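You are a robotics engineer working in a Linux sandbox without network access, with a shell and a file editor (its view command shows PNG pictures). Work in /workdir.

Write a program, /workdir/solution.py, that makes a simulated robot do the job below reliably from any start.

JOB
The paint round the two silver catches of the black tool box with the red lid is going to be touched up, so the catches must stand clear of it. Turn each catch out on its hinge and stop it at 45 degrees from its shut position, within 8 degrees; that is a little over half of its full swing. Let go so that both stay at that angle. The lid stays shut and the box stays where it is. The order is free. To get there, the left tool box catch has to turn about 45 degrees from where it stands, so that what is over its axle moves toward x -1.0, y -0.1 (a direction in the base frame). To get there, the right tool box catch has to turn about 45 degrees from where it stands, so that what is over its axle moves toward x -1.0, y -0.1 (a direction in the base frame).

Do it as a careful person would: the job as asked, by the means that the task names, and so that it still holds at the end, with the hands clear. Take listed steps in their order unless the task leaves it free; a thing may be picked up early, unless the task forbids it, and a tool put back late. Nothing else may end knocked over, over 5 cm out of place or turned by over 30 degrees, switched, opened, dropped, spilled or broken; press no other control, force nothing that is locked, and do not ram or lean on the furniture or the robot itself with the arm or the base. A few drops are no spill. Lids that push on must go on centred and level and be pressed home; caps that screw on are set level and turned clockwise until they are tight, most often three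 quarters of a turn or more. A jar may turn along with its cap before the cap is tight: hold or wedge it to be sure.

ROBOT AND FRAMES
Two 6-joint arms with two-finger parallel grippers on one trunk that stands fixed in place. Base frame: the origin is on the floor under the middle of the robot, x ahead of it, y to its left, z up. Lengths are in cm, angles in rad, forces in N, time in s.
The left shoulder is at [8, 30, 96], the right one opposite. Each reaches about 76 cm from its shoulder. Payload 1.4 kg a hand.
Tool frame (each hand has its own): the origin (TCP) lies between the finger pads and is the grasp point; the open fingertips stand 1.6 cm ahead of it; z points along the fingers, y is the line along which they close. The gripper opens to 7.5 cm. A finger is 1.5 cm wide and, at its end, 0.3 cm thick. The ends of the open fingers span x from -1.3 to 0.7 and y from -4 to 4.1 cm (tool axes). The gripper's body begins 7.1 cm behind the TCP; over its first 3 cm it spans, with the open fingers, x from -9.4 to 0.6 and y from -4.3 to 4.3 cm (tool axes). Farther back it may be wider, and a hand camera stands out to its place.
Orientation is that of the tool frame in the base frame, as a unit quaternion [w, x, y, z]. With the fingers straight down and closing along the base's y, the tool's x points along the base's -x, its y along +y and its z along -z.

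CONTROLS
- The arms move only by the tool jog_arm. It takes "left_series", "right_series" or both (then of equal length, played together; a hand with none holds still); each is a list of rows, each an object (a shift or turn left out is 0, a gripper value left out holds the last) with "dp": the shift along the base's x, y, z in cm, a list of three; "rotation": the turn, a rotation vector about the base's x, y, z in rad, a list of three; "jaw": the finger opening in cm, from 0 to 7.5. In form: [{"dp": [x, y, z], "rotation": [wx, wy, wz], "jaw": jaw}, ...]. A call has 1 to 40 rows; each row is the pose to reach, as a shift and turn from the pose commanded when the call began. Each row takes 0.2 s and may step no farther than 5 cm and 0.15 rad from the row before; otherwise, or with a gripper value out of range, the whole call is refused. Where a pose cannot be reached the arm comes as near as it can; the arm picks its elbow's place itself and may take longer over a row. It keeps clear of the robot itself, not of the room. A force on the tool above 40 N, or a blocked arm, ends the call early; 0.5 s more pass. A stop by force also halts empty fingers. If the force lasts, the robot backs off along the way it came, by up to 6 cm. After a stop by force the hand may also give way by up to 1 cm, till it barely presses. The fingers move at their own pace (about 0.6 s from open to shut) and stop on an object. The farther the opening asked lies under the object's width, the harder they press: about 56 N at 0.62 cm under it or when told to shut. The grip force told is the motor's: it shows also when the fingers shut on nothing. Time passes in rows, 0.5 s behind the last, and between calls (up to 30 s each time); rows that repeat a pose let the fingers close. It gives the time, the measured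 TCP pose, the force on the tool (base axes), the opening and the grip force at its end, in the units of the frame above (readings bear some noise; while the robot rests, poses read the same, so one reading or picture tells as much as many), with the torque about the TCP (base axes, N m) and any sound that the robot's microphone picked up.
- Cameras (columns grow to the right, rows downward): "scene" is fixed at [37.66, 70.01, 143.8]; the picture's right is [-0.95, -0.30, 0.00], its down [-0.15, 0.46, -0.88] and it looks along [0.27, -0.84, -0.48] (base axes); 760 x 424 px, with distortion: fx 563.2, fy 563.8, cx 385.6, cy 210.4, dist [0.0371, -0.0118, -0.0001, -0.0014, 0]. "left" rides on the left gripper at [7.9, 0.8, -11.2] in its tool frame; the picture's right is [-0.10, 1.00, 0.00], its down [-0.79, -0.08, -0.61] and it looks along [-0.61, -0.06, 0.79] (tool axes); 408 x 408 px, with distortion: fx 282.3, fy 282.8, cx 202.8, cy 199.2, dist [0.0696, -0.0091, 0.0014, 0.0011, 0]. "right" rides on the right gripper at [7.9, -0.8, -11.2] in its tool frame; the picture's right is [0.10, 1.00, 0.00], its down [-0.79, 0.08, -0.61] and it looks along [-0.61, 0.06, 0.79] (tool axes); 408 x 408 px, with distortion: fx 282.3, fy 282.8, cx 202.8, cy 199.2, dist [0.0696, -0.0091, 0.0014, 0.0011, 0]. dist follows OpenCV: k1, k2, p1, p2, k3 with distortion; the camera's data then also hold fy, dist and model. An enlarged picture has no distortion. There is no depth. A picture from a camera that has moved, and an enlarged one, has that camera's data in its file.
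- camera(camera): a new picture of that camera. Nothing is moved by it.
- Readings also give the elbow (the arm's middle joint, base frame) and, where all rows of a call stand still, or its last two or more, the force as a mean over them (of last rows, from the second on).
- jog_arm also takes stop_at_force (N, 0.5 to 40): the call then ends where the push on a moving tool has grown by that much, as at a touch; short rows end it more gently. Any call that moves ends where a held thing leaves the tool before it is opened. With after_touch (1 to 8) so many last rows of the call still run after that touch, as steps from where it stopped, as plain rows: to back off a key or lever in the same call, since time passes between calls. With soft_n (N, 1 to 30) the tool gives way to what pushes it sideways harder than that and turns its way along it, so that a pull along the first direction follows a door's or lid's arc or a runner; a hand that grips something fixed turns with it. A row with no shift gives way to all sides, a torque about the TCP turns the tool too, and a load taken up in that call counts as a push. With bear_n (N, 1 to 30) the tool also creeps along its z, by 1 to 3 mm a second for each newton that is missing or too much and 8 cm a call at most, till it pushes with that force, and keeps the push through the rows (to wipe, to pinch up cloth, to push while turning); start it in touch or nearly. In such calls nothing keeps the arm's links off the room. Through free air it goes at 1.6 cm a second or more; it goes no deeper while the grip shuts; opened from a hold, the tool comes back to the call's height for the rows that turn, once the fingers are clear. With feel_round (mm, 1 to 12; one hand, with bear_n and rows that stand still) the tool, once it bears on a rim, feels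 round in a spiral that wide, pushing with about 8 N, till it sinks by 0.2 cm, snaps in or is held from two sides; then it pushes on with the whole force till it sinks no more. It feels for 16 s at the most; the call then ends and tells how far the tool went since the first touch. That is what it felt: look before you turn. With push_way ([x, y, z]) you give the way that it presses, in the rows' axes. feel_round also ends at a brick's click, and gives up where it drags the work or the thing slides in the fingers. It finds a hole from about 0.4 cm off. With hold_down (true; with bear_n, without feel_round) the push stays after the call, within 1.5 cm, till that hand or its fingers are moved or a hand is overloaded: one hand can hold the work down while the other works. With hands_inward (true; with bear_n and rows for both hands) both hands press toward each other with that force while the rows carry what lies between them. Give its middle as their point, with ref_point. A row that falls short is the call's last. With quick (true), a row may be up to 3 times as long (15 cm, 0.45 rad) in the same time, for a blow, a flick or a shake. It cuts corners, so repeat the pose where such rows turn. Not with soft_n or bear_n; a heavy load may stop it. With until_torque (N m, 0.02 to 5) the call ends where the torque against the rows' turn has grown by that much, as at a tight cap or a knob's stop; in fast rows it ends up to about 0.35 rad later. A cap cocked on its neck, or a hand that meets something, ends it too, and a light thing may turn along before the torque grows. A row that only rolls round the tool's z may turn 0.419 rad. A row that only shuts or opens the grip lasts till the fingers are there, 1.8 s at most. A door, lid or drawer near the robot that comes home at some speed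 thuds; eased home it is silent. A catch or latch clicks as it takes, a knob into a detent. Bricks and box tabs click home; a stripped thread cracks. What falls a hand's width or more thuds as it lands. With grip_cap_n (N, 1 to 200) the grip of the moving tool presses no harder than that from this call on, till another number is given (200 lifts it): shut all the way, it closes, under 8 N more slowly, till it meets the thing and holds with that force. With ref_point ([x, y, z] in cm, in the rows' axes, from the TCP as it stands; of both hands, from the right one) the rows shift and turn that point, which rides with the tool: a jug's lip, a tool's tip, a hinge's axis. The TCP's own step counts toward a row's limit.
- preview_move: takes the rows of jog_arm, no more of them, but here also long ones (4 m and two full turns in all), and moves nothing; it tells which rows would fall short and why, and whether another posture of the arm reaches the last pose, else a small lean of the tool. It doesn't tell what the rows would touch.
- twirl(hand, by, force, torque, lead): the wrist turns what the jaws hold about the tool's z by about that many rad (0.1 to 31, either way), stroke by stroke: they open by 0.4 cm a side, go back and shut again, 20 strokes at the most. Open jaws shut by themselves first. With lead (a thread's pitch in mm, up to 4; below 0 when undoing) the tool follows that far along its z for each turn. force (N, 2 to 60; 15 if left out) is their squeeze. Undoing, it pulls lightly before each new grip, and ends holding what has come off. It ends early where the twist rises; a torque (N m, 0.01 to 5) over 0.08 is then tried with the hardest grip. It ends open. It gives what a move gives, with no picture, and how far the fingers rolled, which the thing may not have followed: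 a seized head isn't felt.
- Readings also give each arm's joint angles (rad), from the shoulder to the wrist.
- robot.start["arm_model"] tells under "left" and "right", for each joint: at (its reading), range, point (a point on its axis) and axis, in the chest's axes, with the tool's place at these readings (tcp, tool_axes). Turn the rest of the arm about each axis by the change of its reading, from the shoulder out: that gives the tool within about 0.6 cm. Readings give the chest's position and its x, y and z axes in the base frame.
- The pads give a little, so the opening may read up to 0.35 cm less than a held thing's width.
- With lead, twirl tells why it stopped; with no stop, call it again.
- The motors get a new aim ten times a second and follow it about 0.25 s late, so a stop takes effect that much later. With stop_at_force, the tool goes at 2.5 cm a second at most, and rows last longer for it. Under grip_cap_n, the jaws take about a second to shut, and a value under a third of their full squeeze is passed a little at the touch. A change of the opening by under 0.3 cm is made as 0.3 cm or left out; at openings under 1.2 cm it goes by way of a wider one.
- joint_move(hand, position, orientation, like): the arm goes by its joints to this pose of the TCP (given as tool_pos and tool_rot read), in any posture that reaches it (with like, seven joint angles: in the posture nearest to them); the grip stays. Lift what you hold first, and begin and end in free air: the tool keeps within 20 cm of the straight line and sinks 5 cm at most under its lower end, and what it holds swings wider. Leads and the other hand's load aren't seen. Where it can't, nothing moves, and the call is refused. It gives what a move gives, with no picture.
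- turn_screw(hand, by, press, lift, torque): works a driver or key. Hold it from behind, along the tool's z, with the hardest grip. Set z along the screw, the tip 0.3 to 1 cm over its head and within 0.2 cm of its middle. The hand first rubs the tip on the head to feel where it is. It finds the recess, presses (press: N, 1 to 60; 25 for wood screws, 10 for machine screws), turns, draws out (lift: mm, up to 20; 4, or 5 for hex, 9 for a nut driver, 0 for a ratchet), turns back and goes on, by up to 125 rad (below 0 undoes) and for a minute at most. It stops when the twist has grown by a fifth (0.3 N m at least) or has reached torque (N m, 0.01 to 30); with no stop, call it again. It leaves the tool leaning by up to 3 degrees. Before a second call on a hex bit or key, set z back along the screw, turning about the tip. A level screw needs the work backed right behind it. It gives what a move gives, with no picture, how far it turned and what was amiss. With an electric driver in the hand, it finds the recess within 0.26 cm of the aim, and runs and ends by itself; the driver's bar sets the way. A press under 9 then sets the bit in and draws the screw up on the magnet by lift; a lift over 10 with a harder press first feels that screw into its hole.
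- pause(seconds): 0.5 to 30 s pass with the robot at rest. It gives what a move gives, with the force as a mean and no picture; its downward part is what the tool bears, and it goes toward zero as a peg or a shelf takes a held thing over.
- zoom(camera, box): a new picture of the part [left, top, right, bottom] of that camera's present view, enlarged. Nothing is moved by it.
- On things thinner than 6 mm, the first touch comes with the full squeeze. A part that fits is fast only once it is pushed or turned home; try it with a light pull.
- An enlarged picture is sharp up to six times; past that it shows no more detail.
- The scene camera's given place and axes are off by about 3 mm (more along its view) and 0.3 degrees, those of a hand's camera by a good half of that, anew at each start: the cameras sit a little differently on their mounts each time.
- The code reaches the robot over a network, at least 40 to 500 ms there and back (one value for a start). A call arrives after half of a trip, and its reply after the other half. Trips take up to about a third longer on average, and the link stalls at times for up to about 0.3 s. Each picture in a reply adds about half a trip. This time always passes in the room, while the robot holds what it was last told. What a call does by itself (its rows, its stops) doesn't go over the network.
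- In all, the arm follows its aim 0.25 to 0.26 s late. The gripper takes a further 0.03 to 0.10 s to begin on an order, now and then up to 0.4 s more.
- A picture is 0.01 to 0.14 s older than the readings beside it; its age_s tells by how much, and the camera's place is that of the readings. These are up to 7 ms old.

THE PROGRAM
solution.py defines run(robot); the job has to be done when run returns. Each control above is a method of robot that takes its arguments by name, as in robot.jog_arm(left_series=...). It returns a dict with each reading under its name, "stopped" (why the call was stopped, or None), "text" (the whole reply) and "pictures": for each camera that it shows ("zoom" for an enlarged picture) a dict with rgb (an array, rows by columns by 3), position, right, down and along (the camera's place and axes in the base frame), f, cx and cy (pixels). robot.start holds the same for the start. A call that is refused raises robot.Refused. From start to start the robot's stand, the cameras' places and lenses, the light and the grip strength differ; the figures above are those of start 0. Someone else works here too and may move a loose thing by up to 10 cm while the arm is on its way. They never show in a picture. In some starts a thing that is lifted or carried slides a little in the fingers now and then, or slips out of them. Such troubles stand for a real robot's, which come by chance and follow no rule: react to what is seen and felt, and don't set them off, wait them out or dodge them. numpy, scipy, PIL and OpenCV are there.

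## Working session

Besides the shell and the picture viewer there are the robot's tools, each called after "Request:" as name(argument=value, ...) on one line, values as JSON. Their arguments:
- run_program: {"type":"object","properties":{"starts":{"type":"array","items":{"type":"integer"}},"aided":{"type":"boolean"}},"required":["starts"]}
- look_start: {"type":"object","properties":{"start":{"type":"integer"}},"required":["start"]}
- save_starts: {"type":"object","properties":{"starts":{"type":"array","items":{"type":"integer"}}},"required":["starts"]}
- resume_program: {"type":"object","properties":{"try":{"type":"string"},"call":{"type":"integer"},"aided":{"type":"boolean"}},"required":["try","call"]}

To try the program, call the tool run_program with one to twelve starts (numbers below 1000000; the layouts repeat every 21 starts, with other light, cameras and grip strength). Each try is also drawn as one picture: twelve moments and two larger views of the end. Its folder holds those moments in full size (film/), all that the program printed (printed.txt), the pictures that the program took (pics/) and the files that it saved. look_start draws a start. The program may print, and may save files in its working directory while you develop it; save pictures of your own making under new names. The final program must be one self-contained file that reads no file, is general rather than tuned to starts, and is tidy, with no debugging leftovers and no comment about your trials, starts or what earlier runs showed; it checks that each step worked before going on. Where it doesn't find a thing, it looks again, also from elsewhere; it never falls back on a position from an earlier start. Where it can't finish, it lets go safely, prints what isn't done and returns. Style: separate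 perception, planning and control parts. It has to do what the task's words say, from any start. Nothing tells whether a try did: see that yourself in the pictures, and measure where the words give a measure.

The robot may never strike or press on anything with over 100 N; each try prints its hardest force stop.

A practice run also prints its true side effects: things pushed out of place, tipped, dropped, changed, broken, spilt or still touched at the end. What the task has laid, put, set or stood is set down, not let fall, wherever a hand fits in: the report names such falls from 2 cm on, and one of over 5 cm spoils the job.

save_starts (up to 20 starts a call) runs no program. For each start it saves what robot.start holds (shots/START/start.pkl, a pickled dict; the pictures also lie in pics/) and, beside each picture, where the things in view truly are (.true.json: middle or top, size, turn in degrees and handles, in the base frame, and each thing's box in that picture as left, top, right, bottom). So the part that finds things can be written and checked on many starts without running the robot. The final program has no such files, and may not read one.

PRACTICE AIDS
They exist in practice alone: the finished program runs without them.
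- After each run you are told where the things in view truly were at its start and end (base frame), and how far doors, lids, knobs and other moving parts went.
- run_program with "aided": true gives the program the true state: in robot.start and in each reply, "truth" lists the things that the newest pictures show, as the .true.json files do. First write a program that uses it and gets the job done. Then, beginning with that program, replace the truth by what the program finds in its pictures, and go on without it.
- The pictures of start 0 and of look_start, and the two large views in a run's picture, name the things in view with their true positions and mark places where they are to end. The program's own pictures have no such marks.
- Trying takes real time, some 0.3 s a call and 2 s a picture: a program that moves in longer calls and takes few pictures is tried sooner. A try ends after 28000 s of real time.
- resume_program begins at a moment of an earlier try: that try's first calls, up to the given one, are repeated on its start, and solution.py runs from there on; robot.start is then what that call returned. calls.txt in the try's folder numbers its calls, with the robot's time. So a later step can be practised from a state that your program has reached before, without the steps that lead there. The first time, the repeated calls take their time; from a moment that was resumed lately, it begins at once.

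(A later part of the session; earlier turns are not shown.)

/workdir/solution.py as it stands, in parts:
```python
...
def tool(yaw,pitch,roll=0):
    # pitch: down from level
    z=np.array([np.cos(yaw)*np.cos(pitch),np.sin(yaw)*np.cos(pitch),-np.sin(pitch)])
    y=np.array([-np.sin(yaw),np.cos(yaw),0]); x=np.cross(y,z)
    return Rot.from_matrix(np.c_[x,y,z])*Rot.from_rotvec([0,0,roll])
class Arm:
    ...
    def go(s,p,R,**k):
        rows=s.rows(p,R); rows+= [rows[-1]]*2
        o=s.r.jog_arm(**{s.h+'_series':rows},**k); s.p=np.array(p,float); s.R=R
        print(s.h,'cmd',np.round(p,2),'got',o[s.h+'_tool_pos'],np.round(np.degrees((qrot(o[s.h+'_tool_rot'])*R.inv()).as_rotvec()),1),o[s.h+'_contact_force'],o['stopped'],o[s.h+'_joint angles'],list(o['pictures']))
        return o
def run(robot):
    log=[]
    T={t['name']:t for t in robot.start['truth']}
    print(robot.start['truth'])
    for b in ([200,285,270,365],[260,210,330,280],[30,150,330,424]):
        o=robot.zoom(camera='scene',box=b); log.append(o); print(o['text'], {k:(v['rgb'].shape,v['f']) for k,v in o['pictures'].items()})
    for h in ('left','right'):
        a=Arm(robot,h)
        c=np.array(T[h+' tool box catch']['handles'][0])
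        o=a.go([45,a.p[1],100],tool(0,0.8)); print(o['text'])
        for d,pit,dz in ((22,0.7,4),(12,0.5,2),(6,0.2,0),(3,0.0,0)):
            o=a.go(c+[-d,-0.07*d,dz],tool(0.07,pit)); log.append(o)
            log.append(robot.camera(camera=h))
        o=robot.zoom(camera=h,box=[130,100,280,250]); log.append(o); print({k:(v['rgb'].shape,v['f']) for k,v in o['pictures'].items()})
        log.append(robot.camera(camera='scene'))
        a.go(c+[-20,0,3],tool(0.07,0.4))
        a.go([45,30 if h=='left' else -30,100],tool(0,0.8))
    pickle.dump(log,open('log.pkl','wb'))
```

Request:
run_program(starts=[0], aided=true)

```text
start 0: the program ran to its end; ended at 36 s after 29 calls; force stops 0; side effects: none; picture: runs/002_start0/film.png
truly, at the start (base frame, cm): left tool box catch middle [75.9, 18.2, 92.2], turned to 0.0 degrees (shut 0.0, open 80.0); right tool box catch middle [77.4, -3.8, 92.2], turned to 0.0 degrees (shut 0.0, open 80.0)
truly, at the end (base frame, cm): left tool box catch middle [75.9, 18.2, 92.2], turned to 0.0 degrees (shut 0.0, open 80.0); right tool box catch middle [77.4, -3.8, 92.2], turned to 0.0 degrees (shut 0.0, open 80.0)
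truly, parts that move: left tool box catch turns from 0 (shut) to 80 (open) degrees: 0 at the start, 0 to 0 on the way, 0 at the end; right tool box catch turns from 0 (shut) to 80 (open) degrees: 0 at the start, 0 to 0 on the way, 0 at the end; tool box lid turns from 0 (shut) to 105 (open) degrees: -0 at the start, -0 to -0 on the way, -0 at the end
md [69.7  17.78 94.2 ] got [69.53, 17.54, 94.3] [-0.4 -0.  -0.2] [-3.9, 0.6, 0.0] None [0.271, 0.766, 0.0, 1.52, -0.504, 1.897, 0.077] []
left cmd [72.7  17.99 94.2 ] got [72.42, 17.66, 94.48] [-0.3  0.1 -0.3] [-5.0, 0.9, 1.2] None [0.262, 0.908, 0.0, 1.461, -0.796, 1.899, 0.009] []
{'zoom': ((408, 408, 3), 771.4)}
left cmd [55.7 18.2 97.2] got [55.97, 18.31, 97.12] [ 0.1 -0.1  0. ] [2.8, -0.6, -1.1] None [0.335, 0.267, 0.0, 1.984, -0.253, 1.943, 0.164] []
left cmd [ 45  30 100] got [45.04, 29.92, 99.48] [-0.   0.4  0.4] [0.8, -1.3, -1.6] None [0.003, -0.058, 0.0, 1.967, 0.468, 1.578, 0.007] []
right cmd [ 45.   -30.02 100.  ] got [45.0, -29.91, 99.87] [-0.   0.6  0.1] [3.0, 0.5, 1.2] None [0.003, -0.058, 0.0, 1.95, 0.489, 1.573, 0.0] []
time: 20.4
left_tool_pos: [45.04, 29.92, 99.51]
left_tool_rot: [0.373, -0.003, 0.928, 0.001]
left_contact_force: [0.7, -0.6, -1.5]
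left_mean force: [0.73, -0.82, -1.9]
left_torque: [0.0, -0.03, 0.04]
left_finger_gap: 7.49
left_finger_force: 0.0
left_joint angles: [0.003, -0.058, 0.0, 1.967, 0.468, 1.578, 0.007]
left_elbow: [6.5, 29.99, 122.4]
right_tool_pos: [45.0, -29.91, 99.87]
right_tool_rot: [0.371, -0.001, 0.928, 0.0]
right_contact_force: [3.0, 0.5, 1.2]
right_mean force: [3.41, -0.06, 1.54]
right_torque: [0.02, 0.06, -0.04]
right_finger_gap: 7.49
right_finger_force: 0.0
right_joint angles: [0.003, -0.058, 0.0, 1.95, 0.489, 1.573, 0.0]
right_elbow: [6.5, -30.0, 122.39]
right joints allow a turn about the tool's z of: [2.094, -2.094]
chest position: [-0.02, -0.02, 96.01]
chest axes: [[1.0, 0.0, 0.0], [0.0, 1.0, 0.0], [0.0, 0.0, 1.0]]
right cmd [55.2  -5.34 98.2 ] got [55.16, -5.49, 98.68] [ 0.2 -0.2  0.4] [-4.4, -3.2, -2.5] None [0.543, 0.525, 0.0, 1.326, 0.469, 1.92, 0.316] []
right cmd [65.2  -4.64 96.2 ] got [64.86, -4.55, 96.64] [0.2 0.1 0.2] [-3.8, -1.6, -0.2] None [0.485, 0.805, 0.0, 1.084, 0.223, 1.929, 0.209] []
right cmd [71.2  -4.22 94.2 ] got [71.02, -4.07, 94.56] [0.3 0.2 0.4] [-4.3, -2.9, 1.0] None [0.463, 0.983, 0.0, 1.1, -0.291, 1.948, 0.087] []
right cmd [74.2  -4.01 94.2 ] got [73.93, -3.72, 94.52] [0.1 0.5 0. ] [-5.9, -3.0, 1.6] None [0.454, 1.131, 0.0, 1.007, -0.559, 1.955, 0.007] []
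{'zoom': ((408, 408, 3), 771.4)}
right cmd [57.2 -3.8 97.2] got [57.44, -3.77, 96.66] [-0.2  0.3  0.3] [3.7, 2.8, -1.7] None [0.588, 0.522, 0.0, 1.628, -0.12, 2.042, 0.216] []
right cmd [ 45 -30 100] got [45.06, -30.15, 99.48] [-0.1  0.7 -0. ] [-0.4, -0.4, -1.7] None [-0.003, -0.054, 0.0, 1.962, 0.475, 1.571, -0.003] []
```

```bash
cd /workdir; ls -R runs/002_start0; cat runs/002_start0/calls.txt; head -c 3000 runs/002_start0/printed.txt
```

```text
runs/002_start0:
calls.txt
film
film.png
log.pkl
pics
printed.txt
solution.py

runs/002_start0/film:
00_0s.png
01_6s.png
02_6s.png
03_12s.png
04_13s.png
05_20s.png
06_20s.png
07_26s.png
08_30s.png
09_36s.png
10_36s.png
11_36s.png

runs/002_start0/pics:
000_left.json
000_left.png
000_right.json
000_right.png
000_scene.json
000_scene.png
001_zoom.json
001_zoom.png
002_zoom.json
002_zoom.png
003_zoom.json
003_zoom.png
007_left.json
007_left.png
009_left.json
009_left.png
011_left.json
011_left.png
014_left.json
014_left.png
015_zoom.json
015_zoom.png
016_scene.json
016_scene.png
022_right.json
022_right.png
025_right.json
025_right.png
027_right.json
027_right.png
029_right.json
029_right.png
030_zoom.json
030_zoom.png
031_scene.json
031_scene.png
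1 0.1 s zoom
2 0.5 s zoom
3 0.8 s zoom
4 3.6 s jog_arm
5 5.9 s jog_arm
6 6.1 s camera
7 8.1 s jog_arm
8 8.3 s camera
9 10.2 s jog_arm
10 10.3 s camera
11 12.2 s jog_arm
12 12.4 s camera
13 12.7 s zoom
14 13.0 s camera
15 15.4 s jog_arm
16 17.7 s jog_arm
17 20.4 s jog_arm
18 23.3 s jog_arm
19 23.5 s camera
20 25.6 s jog_arm
21 25.8 s camera
22 27.6 s jog_arm
23 27.8 s camera
24 29.6 s jog_arm
25 29.8 s camera
26 30.1 s zoom
27 30.4 s camera
28 32.9 s jog_arm
29 36.0 s jog_arm
[{'name': 'left tool box catch', 'centre': [75.9, 18.2, 92.2], 'handles': [[75.7, 18.2, 94.2]], 'moves': 'turns', 'axis': [0.07, -1.0, 0.0], 'pivot': [76.3, 18.2, 89.1], 'now': 0.0, 'shut_open': [0.0, 80.0]}, {'name': 'right tool box catch', 'centre': [77.4, -3.8, 92.2], 'handles': [[77.2, -3.8, 94.2]], 'moves': 'turns', 'axis': [0.07, -1.0, 0.0], 'pivot': [77.8, -3.7, 89.1], 'now': 0.0, 'shut_open': [0.0, 80.0]}]
5.29 times; it has an f, cx and cy of its own {'zoom': ((422, 760, 3), 2981.6)}
6.03 times; it has an f, cx and cy of its own {'zoom': ((422, 760, 3), 3398.6)}
1.55 times; it has an f, cx and cy of its own {'zoom': ((422, 760, 3), 871.3)}
left cmd [ 45.    29.72 100.  ] got [44.95, 29.73, 99.92] [-0.2  0.6 -0.2] [3.0, -1.1, 1.7] None [0.007, -0.061, 0.0, 1.951, 0.489, 1.573, 0.005] []
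time: 3.6
left_tool_pos: [44.95, 29.73, 99.92]
left_tool_rot: [0.371, 0.001, 0.928, -0.002]
left_contact_force: [3.0, -1.1, 1.7]
left_mean force: [3.18, 0.21, 1.41]
left_torque: [0.01, 0.07, 0.01]
left_finger_gap: 7.49
left_finger_force: 0.2
left_joint angles: [0.007, -0.061, 0.0, 1.951, 0.489, 1.573, 0.005]
left_elbow: [6.4, 30.01, 122.4]
right_tool_pos: [39.67, -30.01, 88.38]
right_tool_rot: [-0.001, -0.004, 1.0, -0.003]
right_contact_force: [-0.7, -0.5, 0.2]
right_mean force: [-0.15, 0.22, -0.02]
right_torque: [0.01, 0.03, -0.02]
right_finger_gap: 7.49
right_finger_force: 0.0
right_joint angles: [0.003, 0.468, 0.0, 1.63, 1.045, 1.576, -0.003]
right_elbow: [19.9, -29.9, 119.6]
left joints allow a turn about the tool's z of: [2.094, -2.094]
chest position: [-0.02, -0.02, 96.01]
chest axes: [[1.0, 0.0, 0.0], [0.0, 1.0, 0.0], [0.0, 0.0, 1.0]]
left cmd [53.7  16.66 98.2 ] got [53.65, 16.74, 98.28] [-0.1 -0.1 -0.3] [-5.2, 3.3, -1.8] None [0.353, 0.302, 0.0, 1.662, 0.351, 1.885, 0.281] []
left cmd [63.7  17.36 96.2 ] got [63.32, 17.3, 96.32] [-0.2  0.1 -0. ] [-5.1, 1.3, 0.0] None [0.293, 0.564, 0.0, 1.503, 0.037, 1.885, 0.183] []
left cmd [69.7  17.78 94.2 ] got [69.53, 17.54, 94.3] [-0.4 -0.  -0.2] [-3.9, 0.6, 0.0] None [0.271, 0.766, 0.0, 1.52, -0.504, 1.897, 0.077] []
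left cmd [72.7  17.99 94.2 ] got [72.42, 17.66, 94.48] [-0.3  0.1 -0.3] [-5.0, 0.9, 1.2] None [0.262, 0.908, 0.0, 1.461, -0.796, 1.899, 0.009] []
{'zoom': ((408, 408, 3), 771.4)}
left cmd [55.7 18.2 97.2] got [55.97, 18.31, 97.12] [ 0.1 -0.1  0. ] [2.8, -0.6, -1.1] None [0.335, 0.267, 0.0, 1.984, -0.253, 1.943, 0.164] []
left cmd [ 45  30 100] got [45.04, 29.92, 99.48] [-0.   0.4  0.4] [0.8, -1.3, -1.6] None [0.003, -0.058, 0.0, 1.967, 0.468, 1.578, 0.007] []
right cmd [ 45.   -30.02 100.  ] got [45.0, -29.91, 99.87] [-0.   0.6  0.1] [3.0, 0.5, 1.2] None [0.003, -0.058, 0.0, 1.95, 0.489, 1.573, 0.0] []
time: 20.4
left_tool_pos: [45.04, 29.92, 99.51]
left_tool_rot: [0.373, -0.003, 0.928, 0.001]
left_contact_force: [0.7, -0.6, -1.5]
left_mean force: [0.73, -0.82, -1.9]
left_torque: [0.0, -0.03, 0.04]
left_finger_gap: 7.49
left_finger_force: 0.0
left_joint angles: [0.003, -0.058, 0.0, 1.967, 0.46
```

View /workdir/runs/002_start0/film.png

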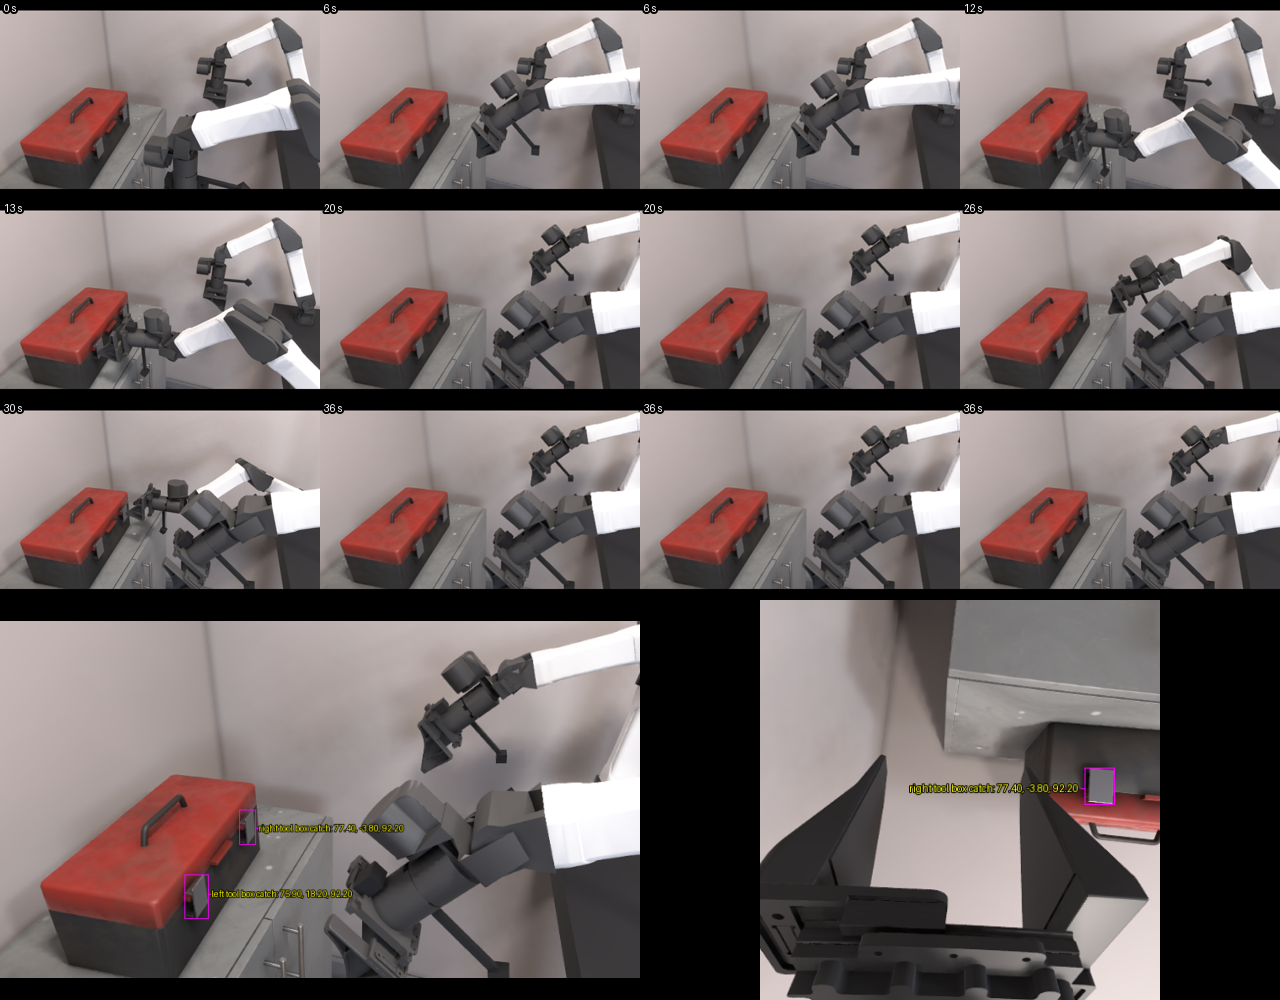

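```bash
cd /workdir; cat > dev/mont.py <<'EOF'
import sys
from PIL import Image, ImageDraw
def mont(files,out,cols=4,w=None,rot=False):
    ims=[Image.open(f).convert('RGB') for f in files]
    if rot: ims=[i.rotate(180) if i.size[0]==i.size[1] else i for i in ims]
    if w: ims=[i.resize((w,int(i.size[1]*w/i.size[0])),Image.LANCZOS) for i in ims]
    W=max(i.size[0] for i in ims);H=max(i.size[1] for i in ims)
    M=Image.new('RGB',(W*cols,H*((len(ims)+cols-1)//cols)))
    for k,(i,f) in enumerate(zip(ims,files)):
        ImageDraw.Draw(i).text((3,3),'/'.join(f.split('/')[-3:]),fill=(255,255,0))
        M.paste(i,((k%cols)*W,(k//cols)*H))
    M.save(out)
if __name__=='__main__':
    mont(sys.argv[4:],sys.argv[1],int(sys.argv[2]),int(sys.argv[3]) or None,True)
EOF
P=runs/002_start0/pics; python3 dev/mont.py /tmp/a.png 2 0 $P/001_zoom.png $P/002_zoom.png $P/003_zoom.png $P/016_scene.png;  python3 dev/mont.py /tmp/b.png 5 400 $P/0{07,09,11,14}_left.png $P/015_zoom.png $P/0{22,25,27,29}_right.png $P/030_zoom.png
```

```text
(no output)
```

View /tmp/a.png

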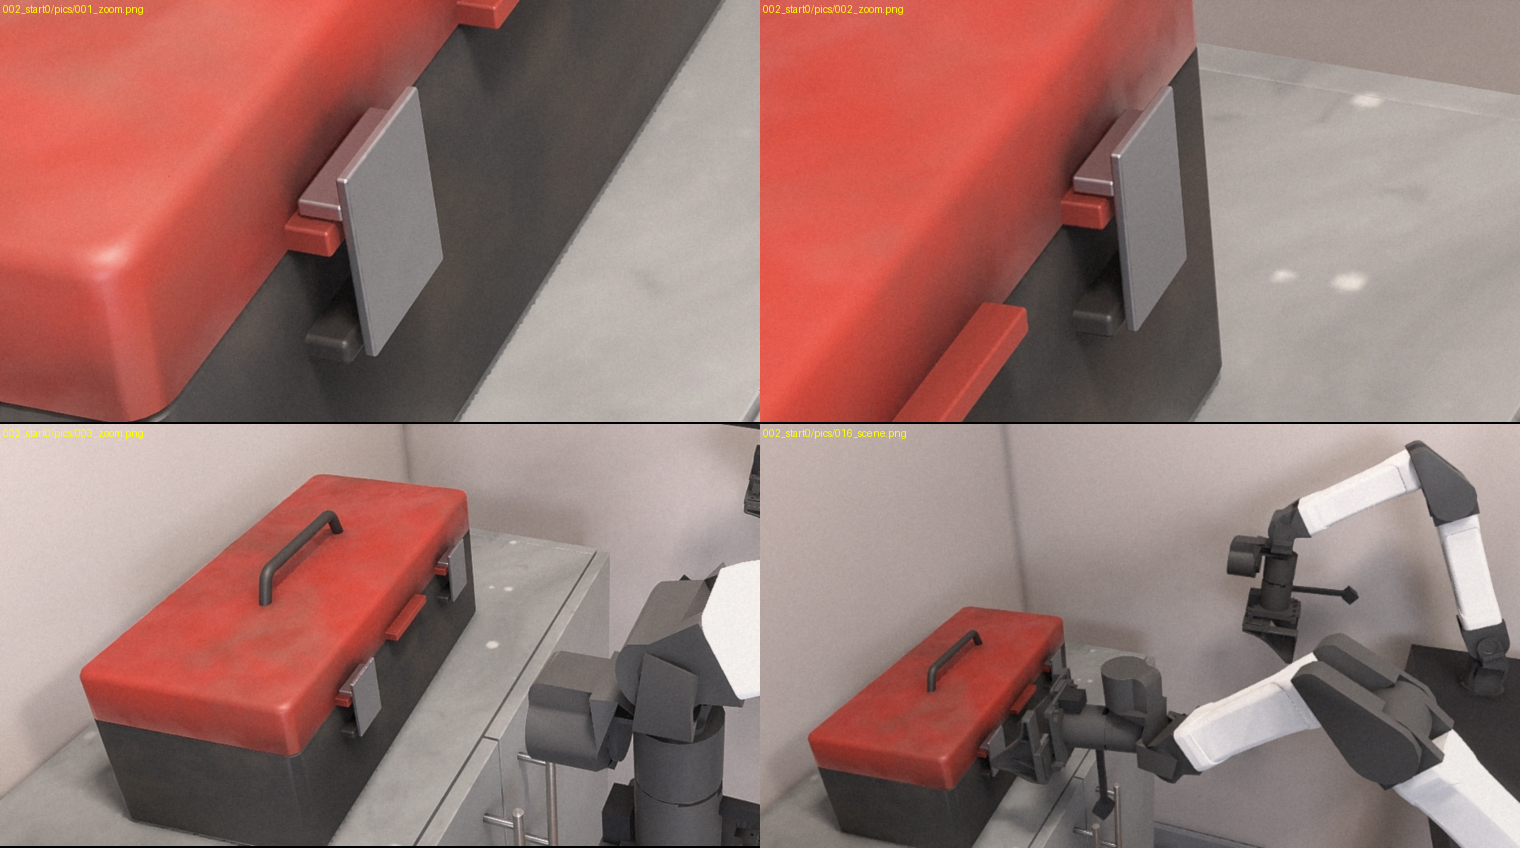

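View /tmp/b.png

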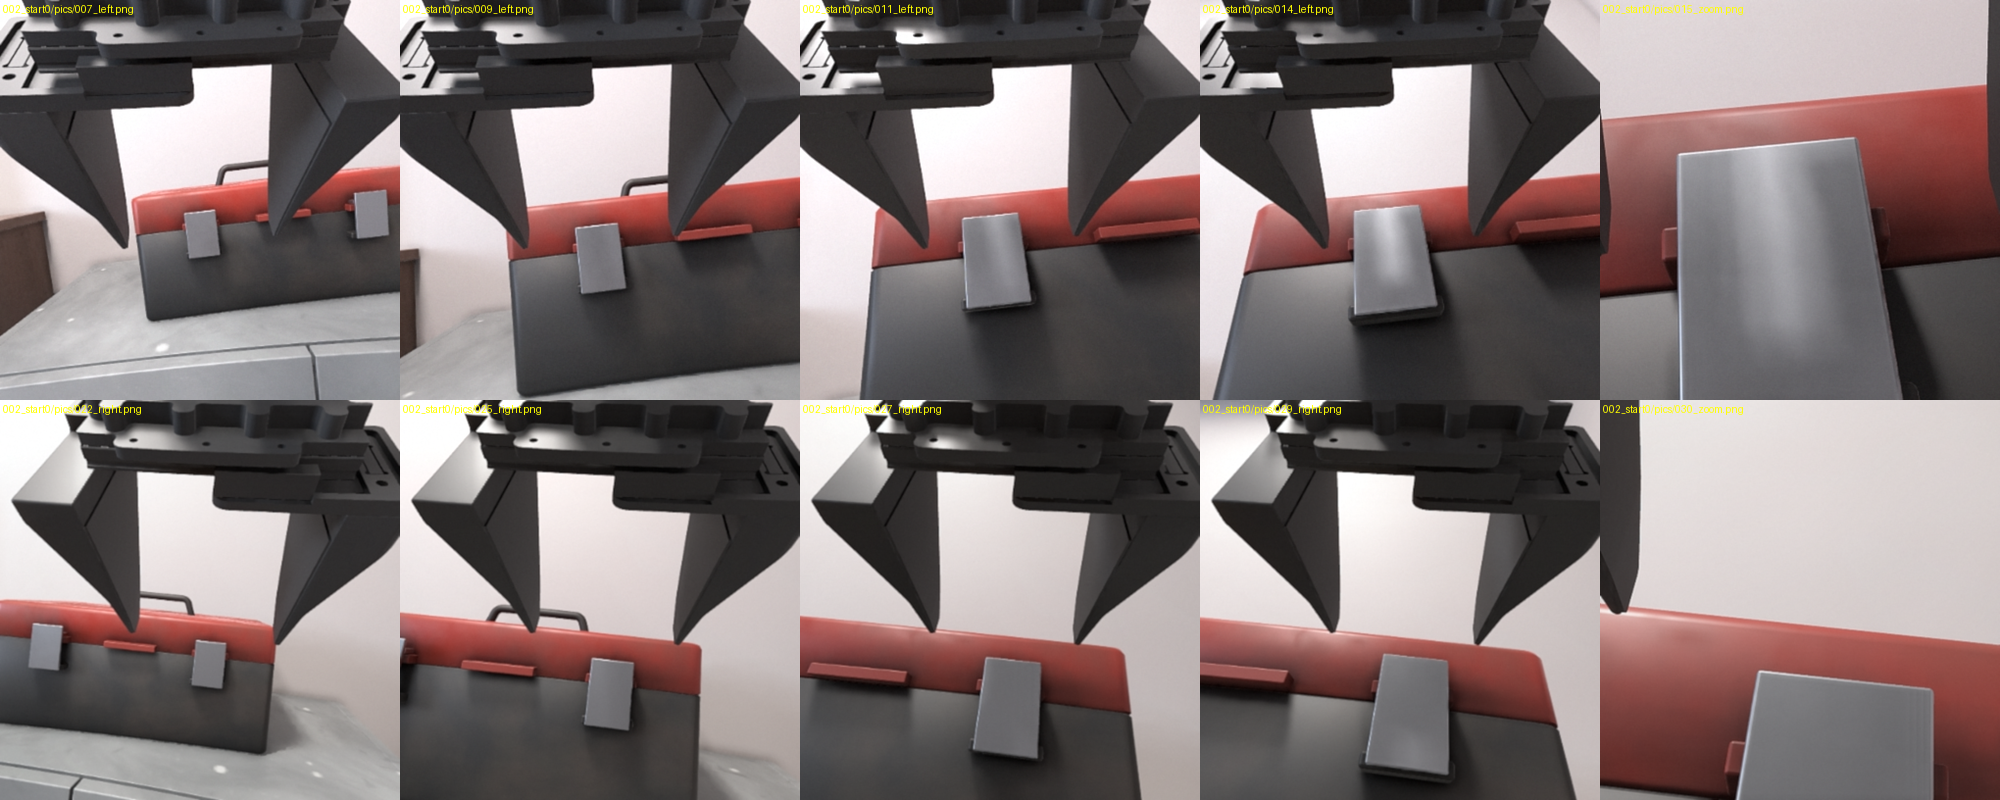

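```bash
cd /workdir; cp solution.py dev/explore1.py; python3 - <<'EOF'
s=open('solution.py').read()
s=s[:s.index('def run')]+'''
def run(robot):
    log=[]
    T={t['name']:t for t in robot.start['truth']}
    c=robot.start['pictures']['scene']
    def pr(p):
        d=np.array(p)-c['position']; z=d@c['along']
        return np.array([c['cx']+c['f']*(d@c['right'])/z,c['cy']+c['f']*(d@c['down'])/z]),z
    a=Arm(robot,'left'); a.go([30,38,92],tool(0.3,1.2))
    cs=[np.array(T[h+' tool box catch']['centre']) for h in ('left','right')]
    for p,r in ((cs[0],5),(cs[1],5),((cs[0]+cs[1])/2+[8,0,-2],22)):
        u,z=pr(p); k=r*c['f']/z
        b=[max(0,u[0]-k),max(0,u[1]-k),min(760,u[0]+k),min(424,u[1]+k)]
        log.append(robot.zoom(camera='scene',box=[int(v) for v in b]))
    u,z=pr(np.array(robot.start['right_tool_pos'])+[0,0,3]);k=7*c['f']/z
    try: log.append(robot.zoom(camera='scene',box=[int(v) for v in [u[0]-k,u[1]-k,u[0]+k,u[1]+k]]))
    except robot.Refused as e: print(e)
    pickle.dump(dict(log=log,truth=robot.start['truth']),open('log.pkl','wb'))
'''
open('solution.py','w').write(s)
EOF
```

```text
(no output)
```

Request:
run_program(starts=[4,5,13,16,6], aided=true)

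```text
start 4: the program ran to its end; ended at 3 s after 5 calls; force stops 0; side effects: none; picture: runs/003_start4/film.png
truly, at the start (base frame, cm): left tool box catch middle [75.9, 13.2, 92.2], turned to 0.0 degrees (shut 0.0, open 80.0); right tool box catch middle [77.4, -8.8, 92.2], turned to 0.0 degrees (shut 0.0, open 80.0)
truly, at the end (base frame, cm): left tool box catch middle [75.9, 13.2, 92.2], turned to 0.0 degrees (shut 0.0, open 80.0); right tool box catch middle [77.4, -8.8, 92.2], turned to 0.0 degrees (shut 0.0, open 80.0)
truly, parts that move: left tool box catch turns from 0 (shut) to 80 (open) degrees: 0 at the start, 0 to 0 on the way, 0 at the end; right tool box catch turns from 0 (shut) to 80 (open) degrees: 0 at the start, 0 to 0 on the way, 0 at the end
left cmd [30 38 92] got [29.99, 37.94, 92.02] [ 0.2  0.7 -0.2] [2.7, -0.3, 1.1] None [-0.316, -0.215, 0.0, 2.257, 0.74, 1.571, -0.021] []

start 5: the program ran to its end; ended at 3 s after 5 calls; force stops 0; side effects: none; picture: runs/003_start5/film.png
truly, at the start (base frame, cm): left tool box catch middle [70.9, 13.2, 92.2], turned to 0.0 degrees (shut 0.0, open 80.0); right tool box catch middle [72.4, -8.8, 92.2], turned to 0.0 degrees (shut 0.0, open 80.0)
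truly, at the end (base frame, cm): left tool box catch middle [70.9, 13.2, 92.2], turned to 0.0 degrees (shut 0.0, open 80.0); right tool box catch middle [72.4, -8.8, 92.2], turned to 0.0 degrees (shut 0.0, open 80.0)
truly, parts that move: left tool box catch turns from 0 (shut) to 80 (open) degrees: 0 at the start, 0 to 0 on the way, 0 at the end; right tool box catch turns from 0 (shut) to 80 (open) degrees: 0 at the start, 0 to 0 on the way, 0 at the end
left cmd [30 38 92] got [30.11, 37.95, 91.96] [ 0.   0.4 -0.1] [2.9, -0.4, 1.3] None [-0.318, -0.213, 0.0, 2.257, 0.733, 1.567, -0.019] []
460 is not a number from 0 to 424

start 13: the program ran to its end; ended at 3 s after 5 calls; force stops 0; side effects: none; picture: runs/003_start13/film.png
truly, at the start (base frame, cm): left tool box catch middle [70.9, 13.2, 92.2], turned to 0.0 degrees (shut 0.0, open 80.0); right tool box catch middle [72.4, -8.8, 92.2], turned to 0.0 degrees (shut 0.0, open 80.0)
truly, at the end (base frame, cm): left tool box catch middle [70.9, 13.2, 92.2], turned to 0.0 degrees (shut 0.0, open 80.0); right tool box catch middle [72.4, -8.8, 92.2], turned to 0.0 degrees (shut 0.0, open 80.0)
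truly, parts that move: left tool box catch turns from 0 (shut) to 80 (open) degrees: 0 at the start, 0 to 0 on the way, 0 at the end; right tool box catch turns from 0 (shut) to 80 (open) degrees: 0 at the start, 0 to 0 on the way, 0 at the end
left cmd [30 38 92] got [30.19, 38.08, 92.16] [0.4 0.2 0.4] [2.8, 0.9, 0.9] None [-0.318, -0.216, 0.0, 2.253, 0.735, 1.574, -0.012] []

start 16: the program ran to its end; ended at 3 s after 5 calls; force stops 0; side effects: none; picture: runs/003_start16/film.png
truly, at the start (base frame, cm): left tool box catch middle [70.9, 13.2, 92.2], turned to 0.0 degrees (shut 0.0, open 80.0); right tool box catch middle [72.4, -8.8, 92.2], turned to 0.0 degrees (shut 0.0, open 80.0)
truly, at the end (base frame, cm): left tool box catch middle [70.9, 13.2, 92.2], turned to 0.0 degrees (shut 0.0, open 80.0); right tool box catch middle [72.4, -8.8, 92.2], turned to 0.0 degrees (shut 0.0, open 80.0)
truly, parts that move: left tool box catch turns from 0 (shut) to 80 (open) degrees: 0 at the start, 0 to 0 on the way, 0 at the end; right tool box catch turns from 0 (shut) to 80 (open) degrees: 0 at the start, 0 to 0 on the way, 0 at the end
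left cmd [30 38 92] got [29.98, 37.99, 91.92] [ 0.2  0.7 -0. ] [2.5, 1.0, 0.5] None [-0.318, -0.216, 0.0, 2.26, 0.735, 1.571, -0.019] []

start 6: the program ran to its end; ended at 4 s after 5 calls; force stops 0; side effects: none; picture: runs/003_start6/film.png
truly, at the start (base frame, cm): left tool box catch middle [75.9, 18.2, 92.2], turned to 0.0 degrees (shut 0.0, open 80.0); right tool box catch middle [77.4, -3.8, 92.2], turned to 0.0 degrees (shut 0.0, open 80.0)
truly, at the end (base frame, cm): left tool box catch middle [75.9, 18.2, 92.2], turned to 0.0 degrees (shut 0.0, open 80.0); right tool box catch middle [77.4, -3.8, 92.2], turned to 0.0 degrees (shut 0.0, open 80.0)
truly, parts that move: left tool box catch turns from 0 (shut) to 80 (open) degrees: 0 at the start, 0 to 0 on the way, 0 at the end; right tool box catch turns from 0 (shut) to 80 (open) degrees: 0 at the start, 0 to 0 on the way, 0 at the end
left cmd [30 38 92] got [30.1, 37.96, 92.19] [ 0.3  0.3 -0.3] [3.5, -0.7, 0.9] None [-0.316, -0.22, 0.0, 2.253, 0.74, 1.571, -0.021] []
```

```bash
cd /workdir; python3 dev/mont.py /tmp/a.png 2 0 runs/003_start{4,13}/pics/*zoom.png;  python3 dev/mont.py /tmp/b.png 3 660 runs/003_start{5,16,6}/pics/*zoom.png; ls runs/003_start4/pics
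```

```text
000_left.json
000_left.png
000_right.json
000_right.png
000_scene.json
000_scene.png
002_zoom.json
002_zoom.png
003_zoom.json
003_zoom.png
004_zoom.json
004_zoom.png
005_zoom.json
005_zoom.png
```

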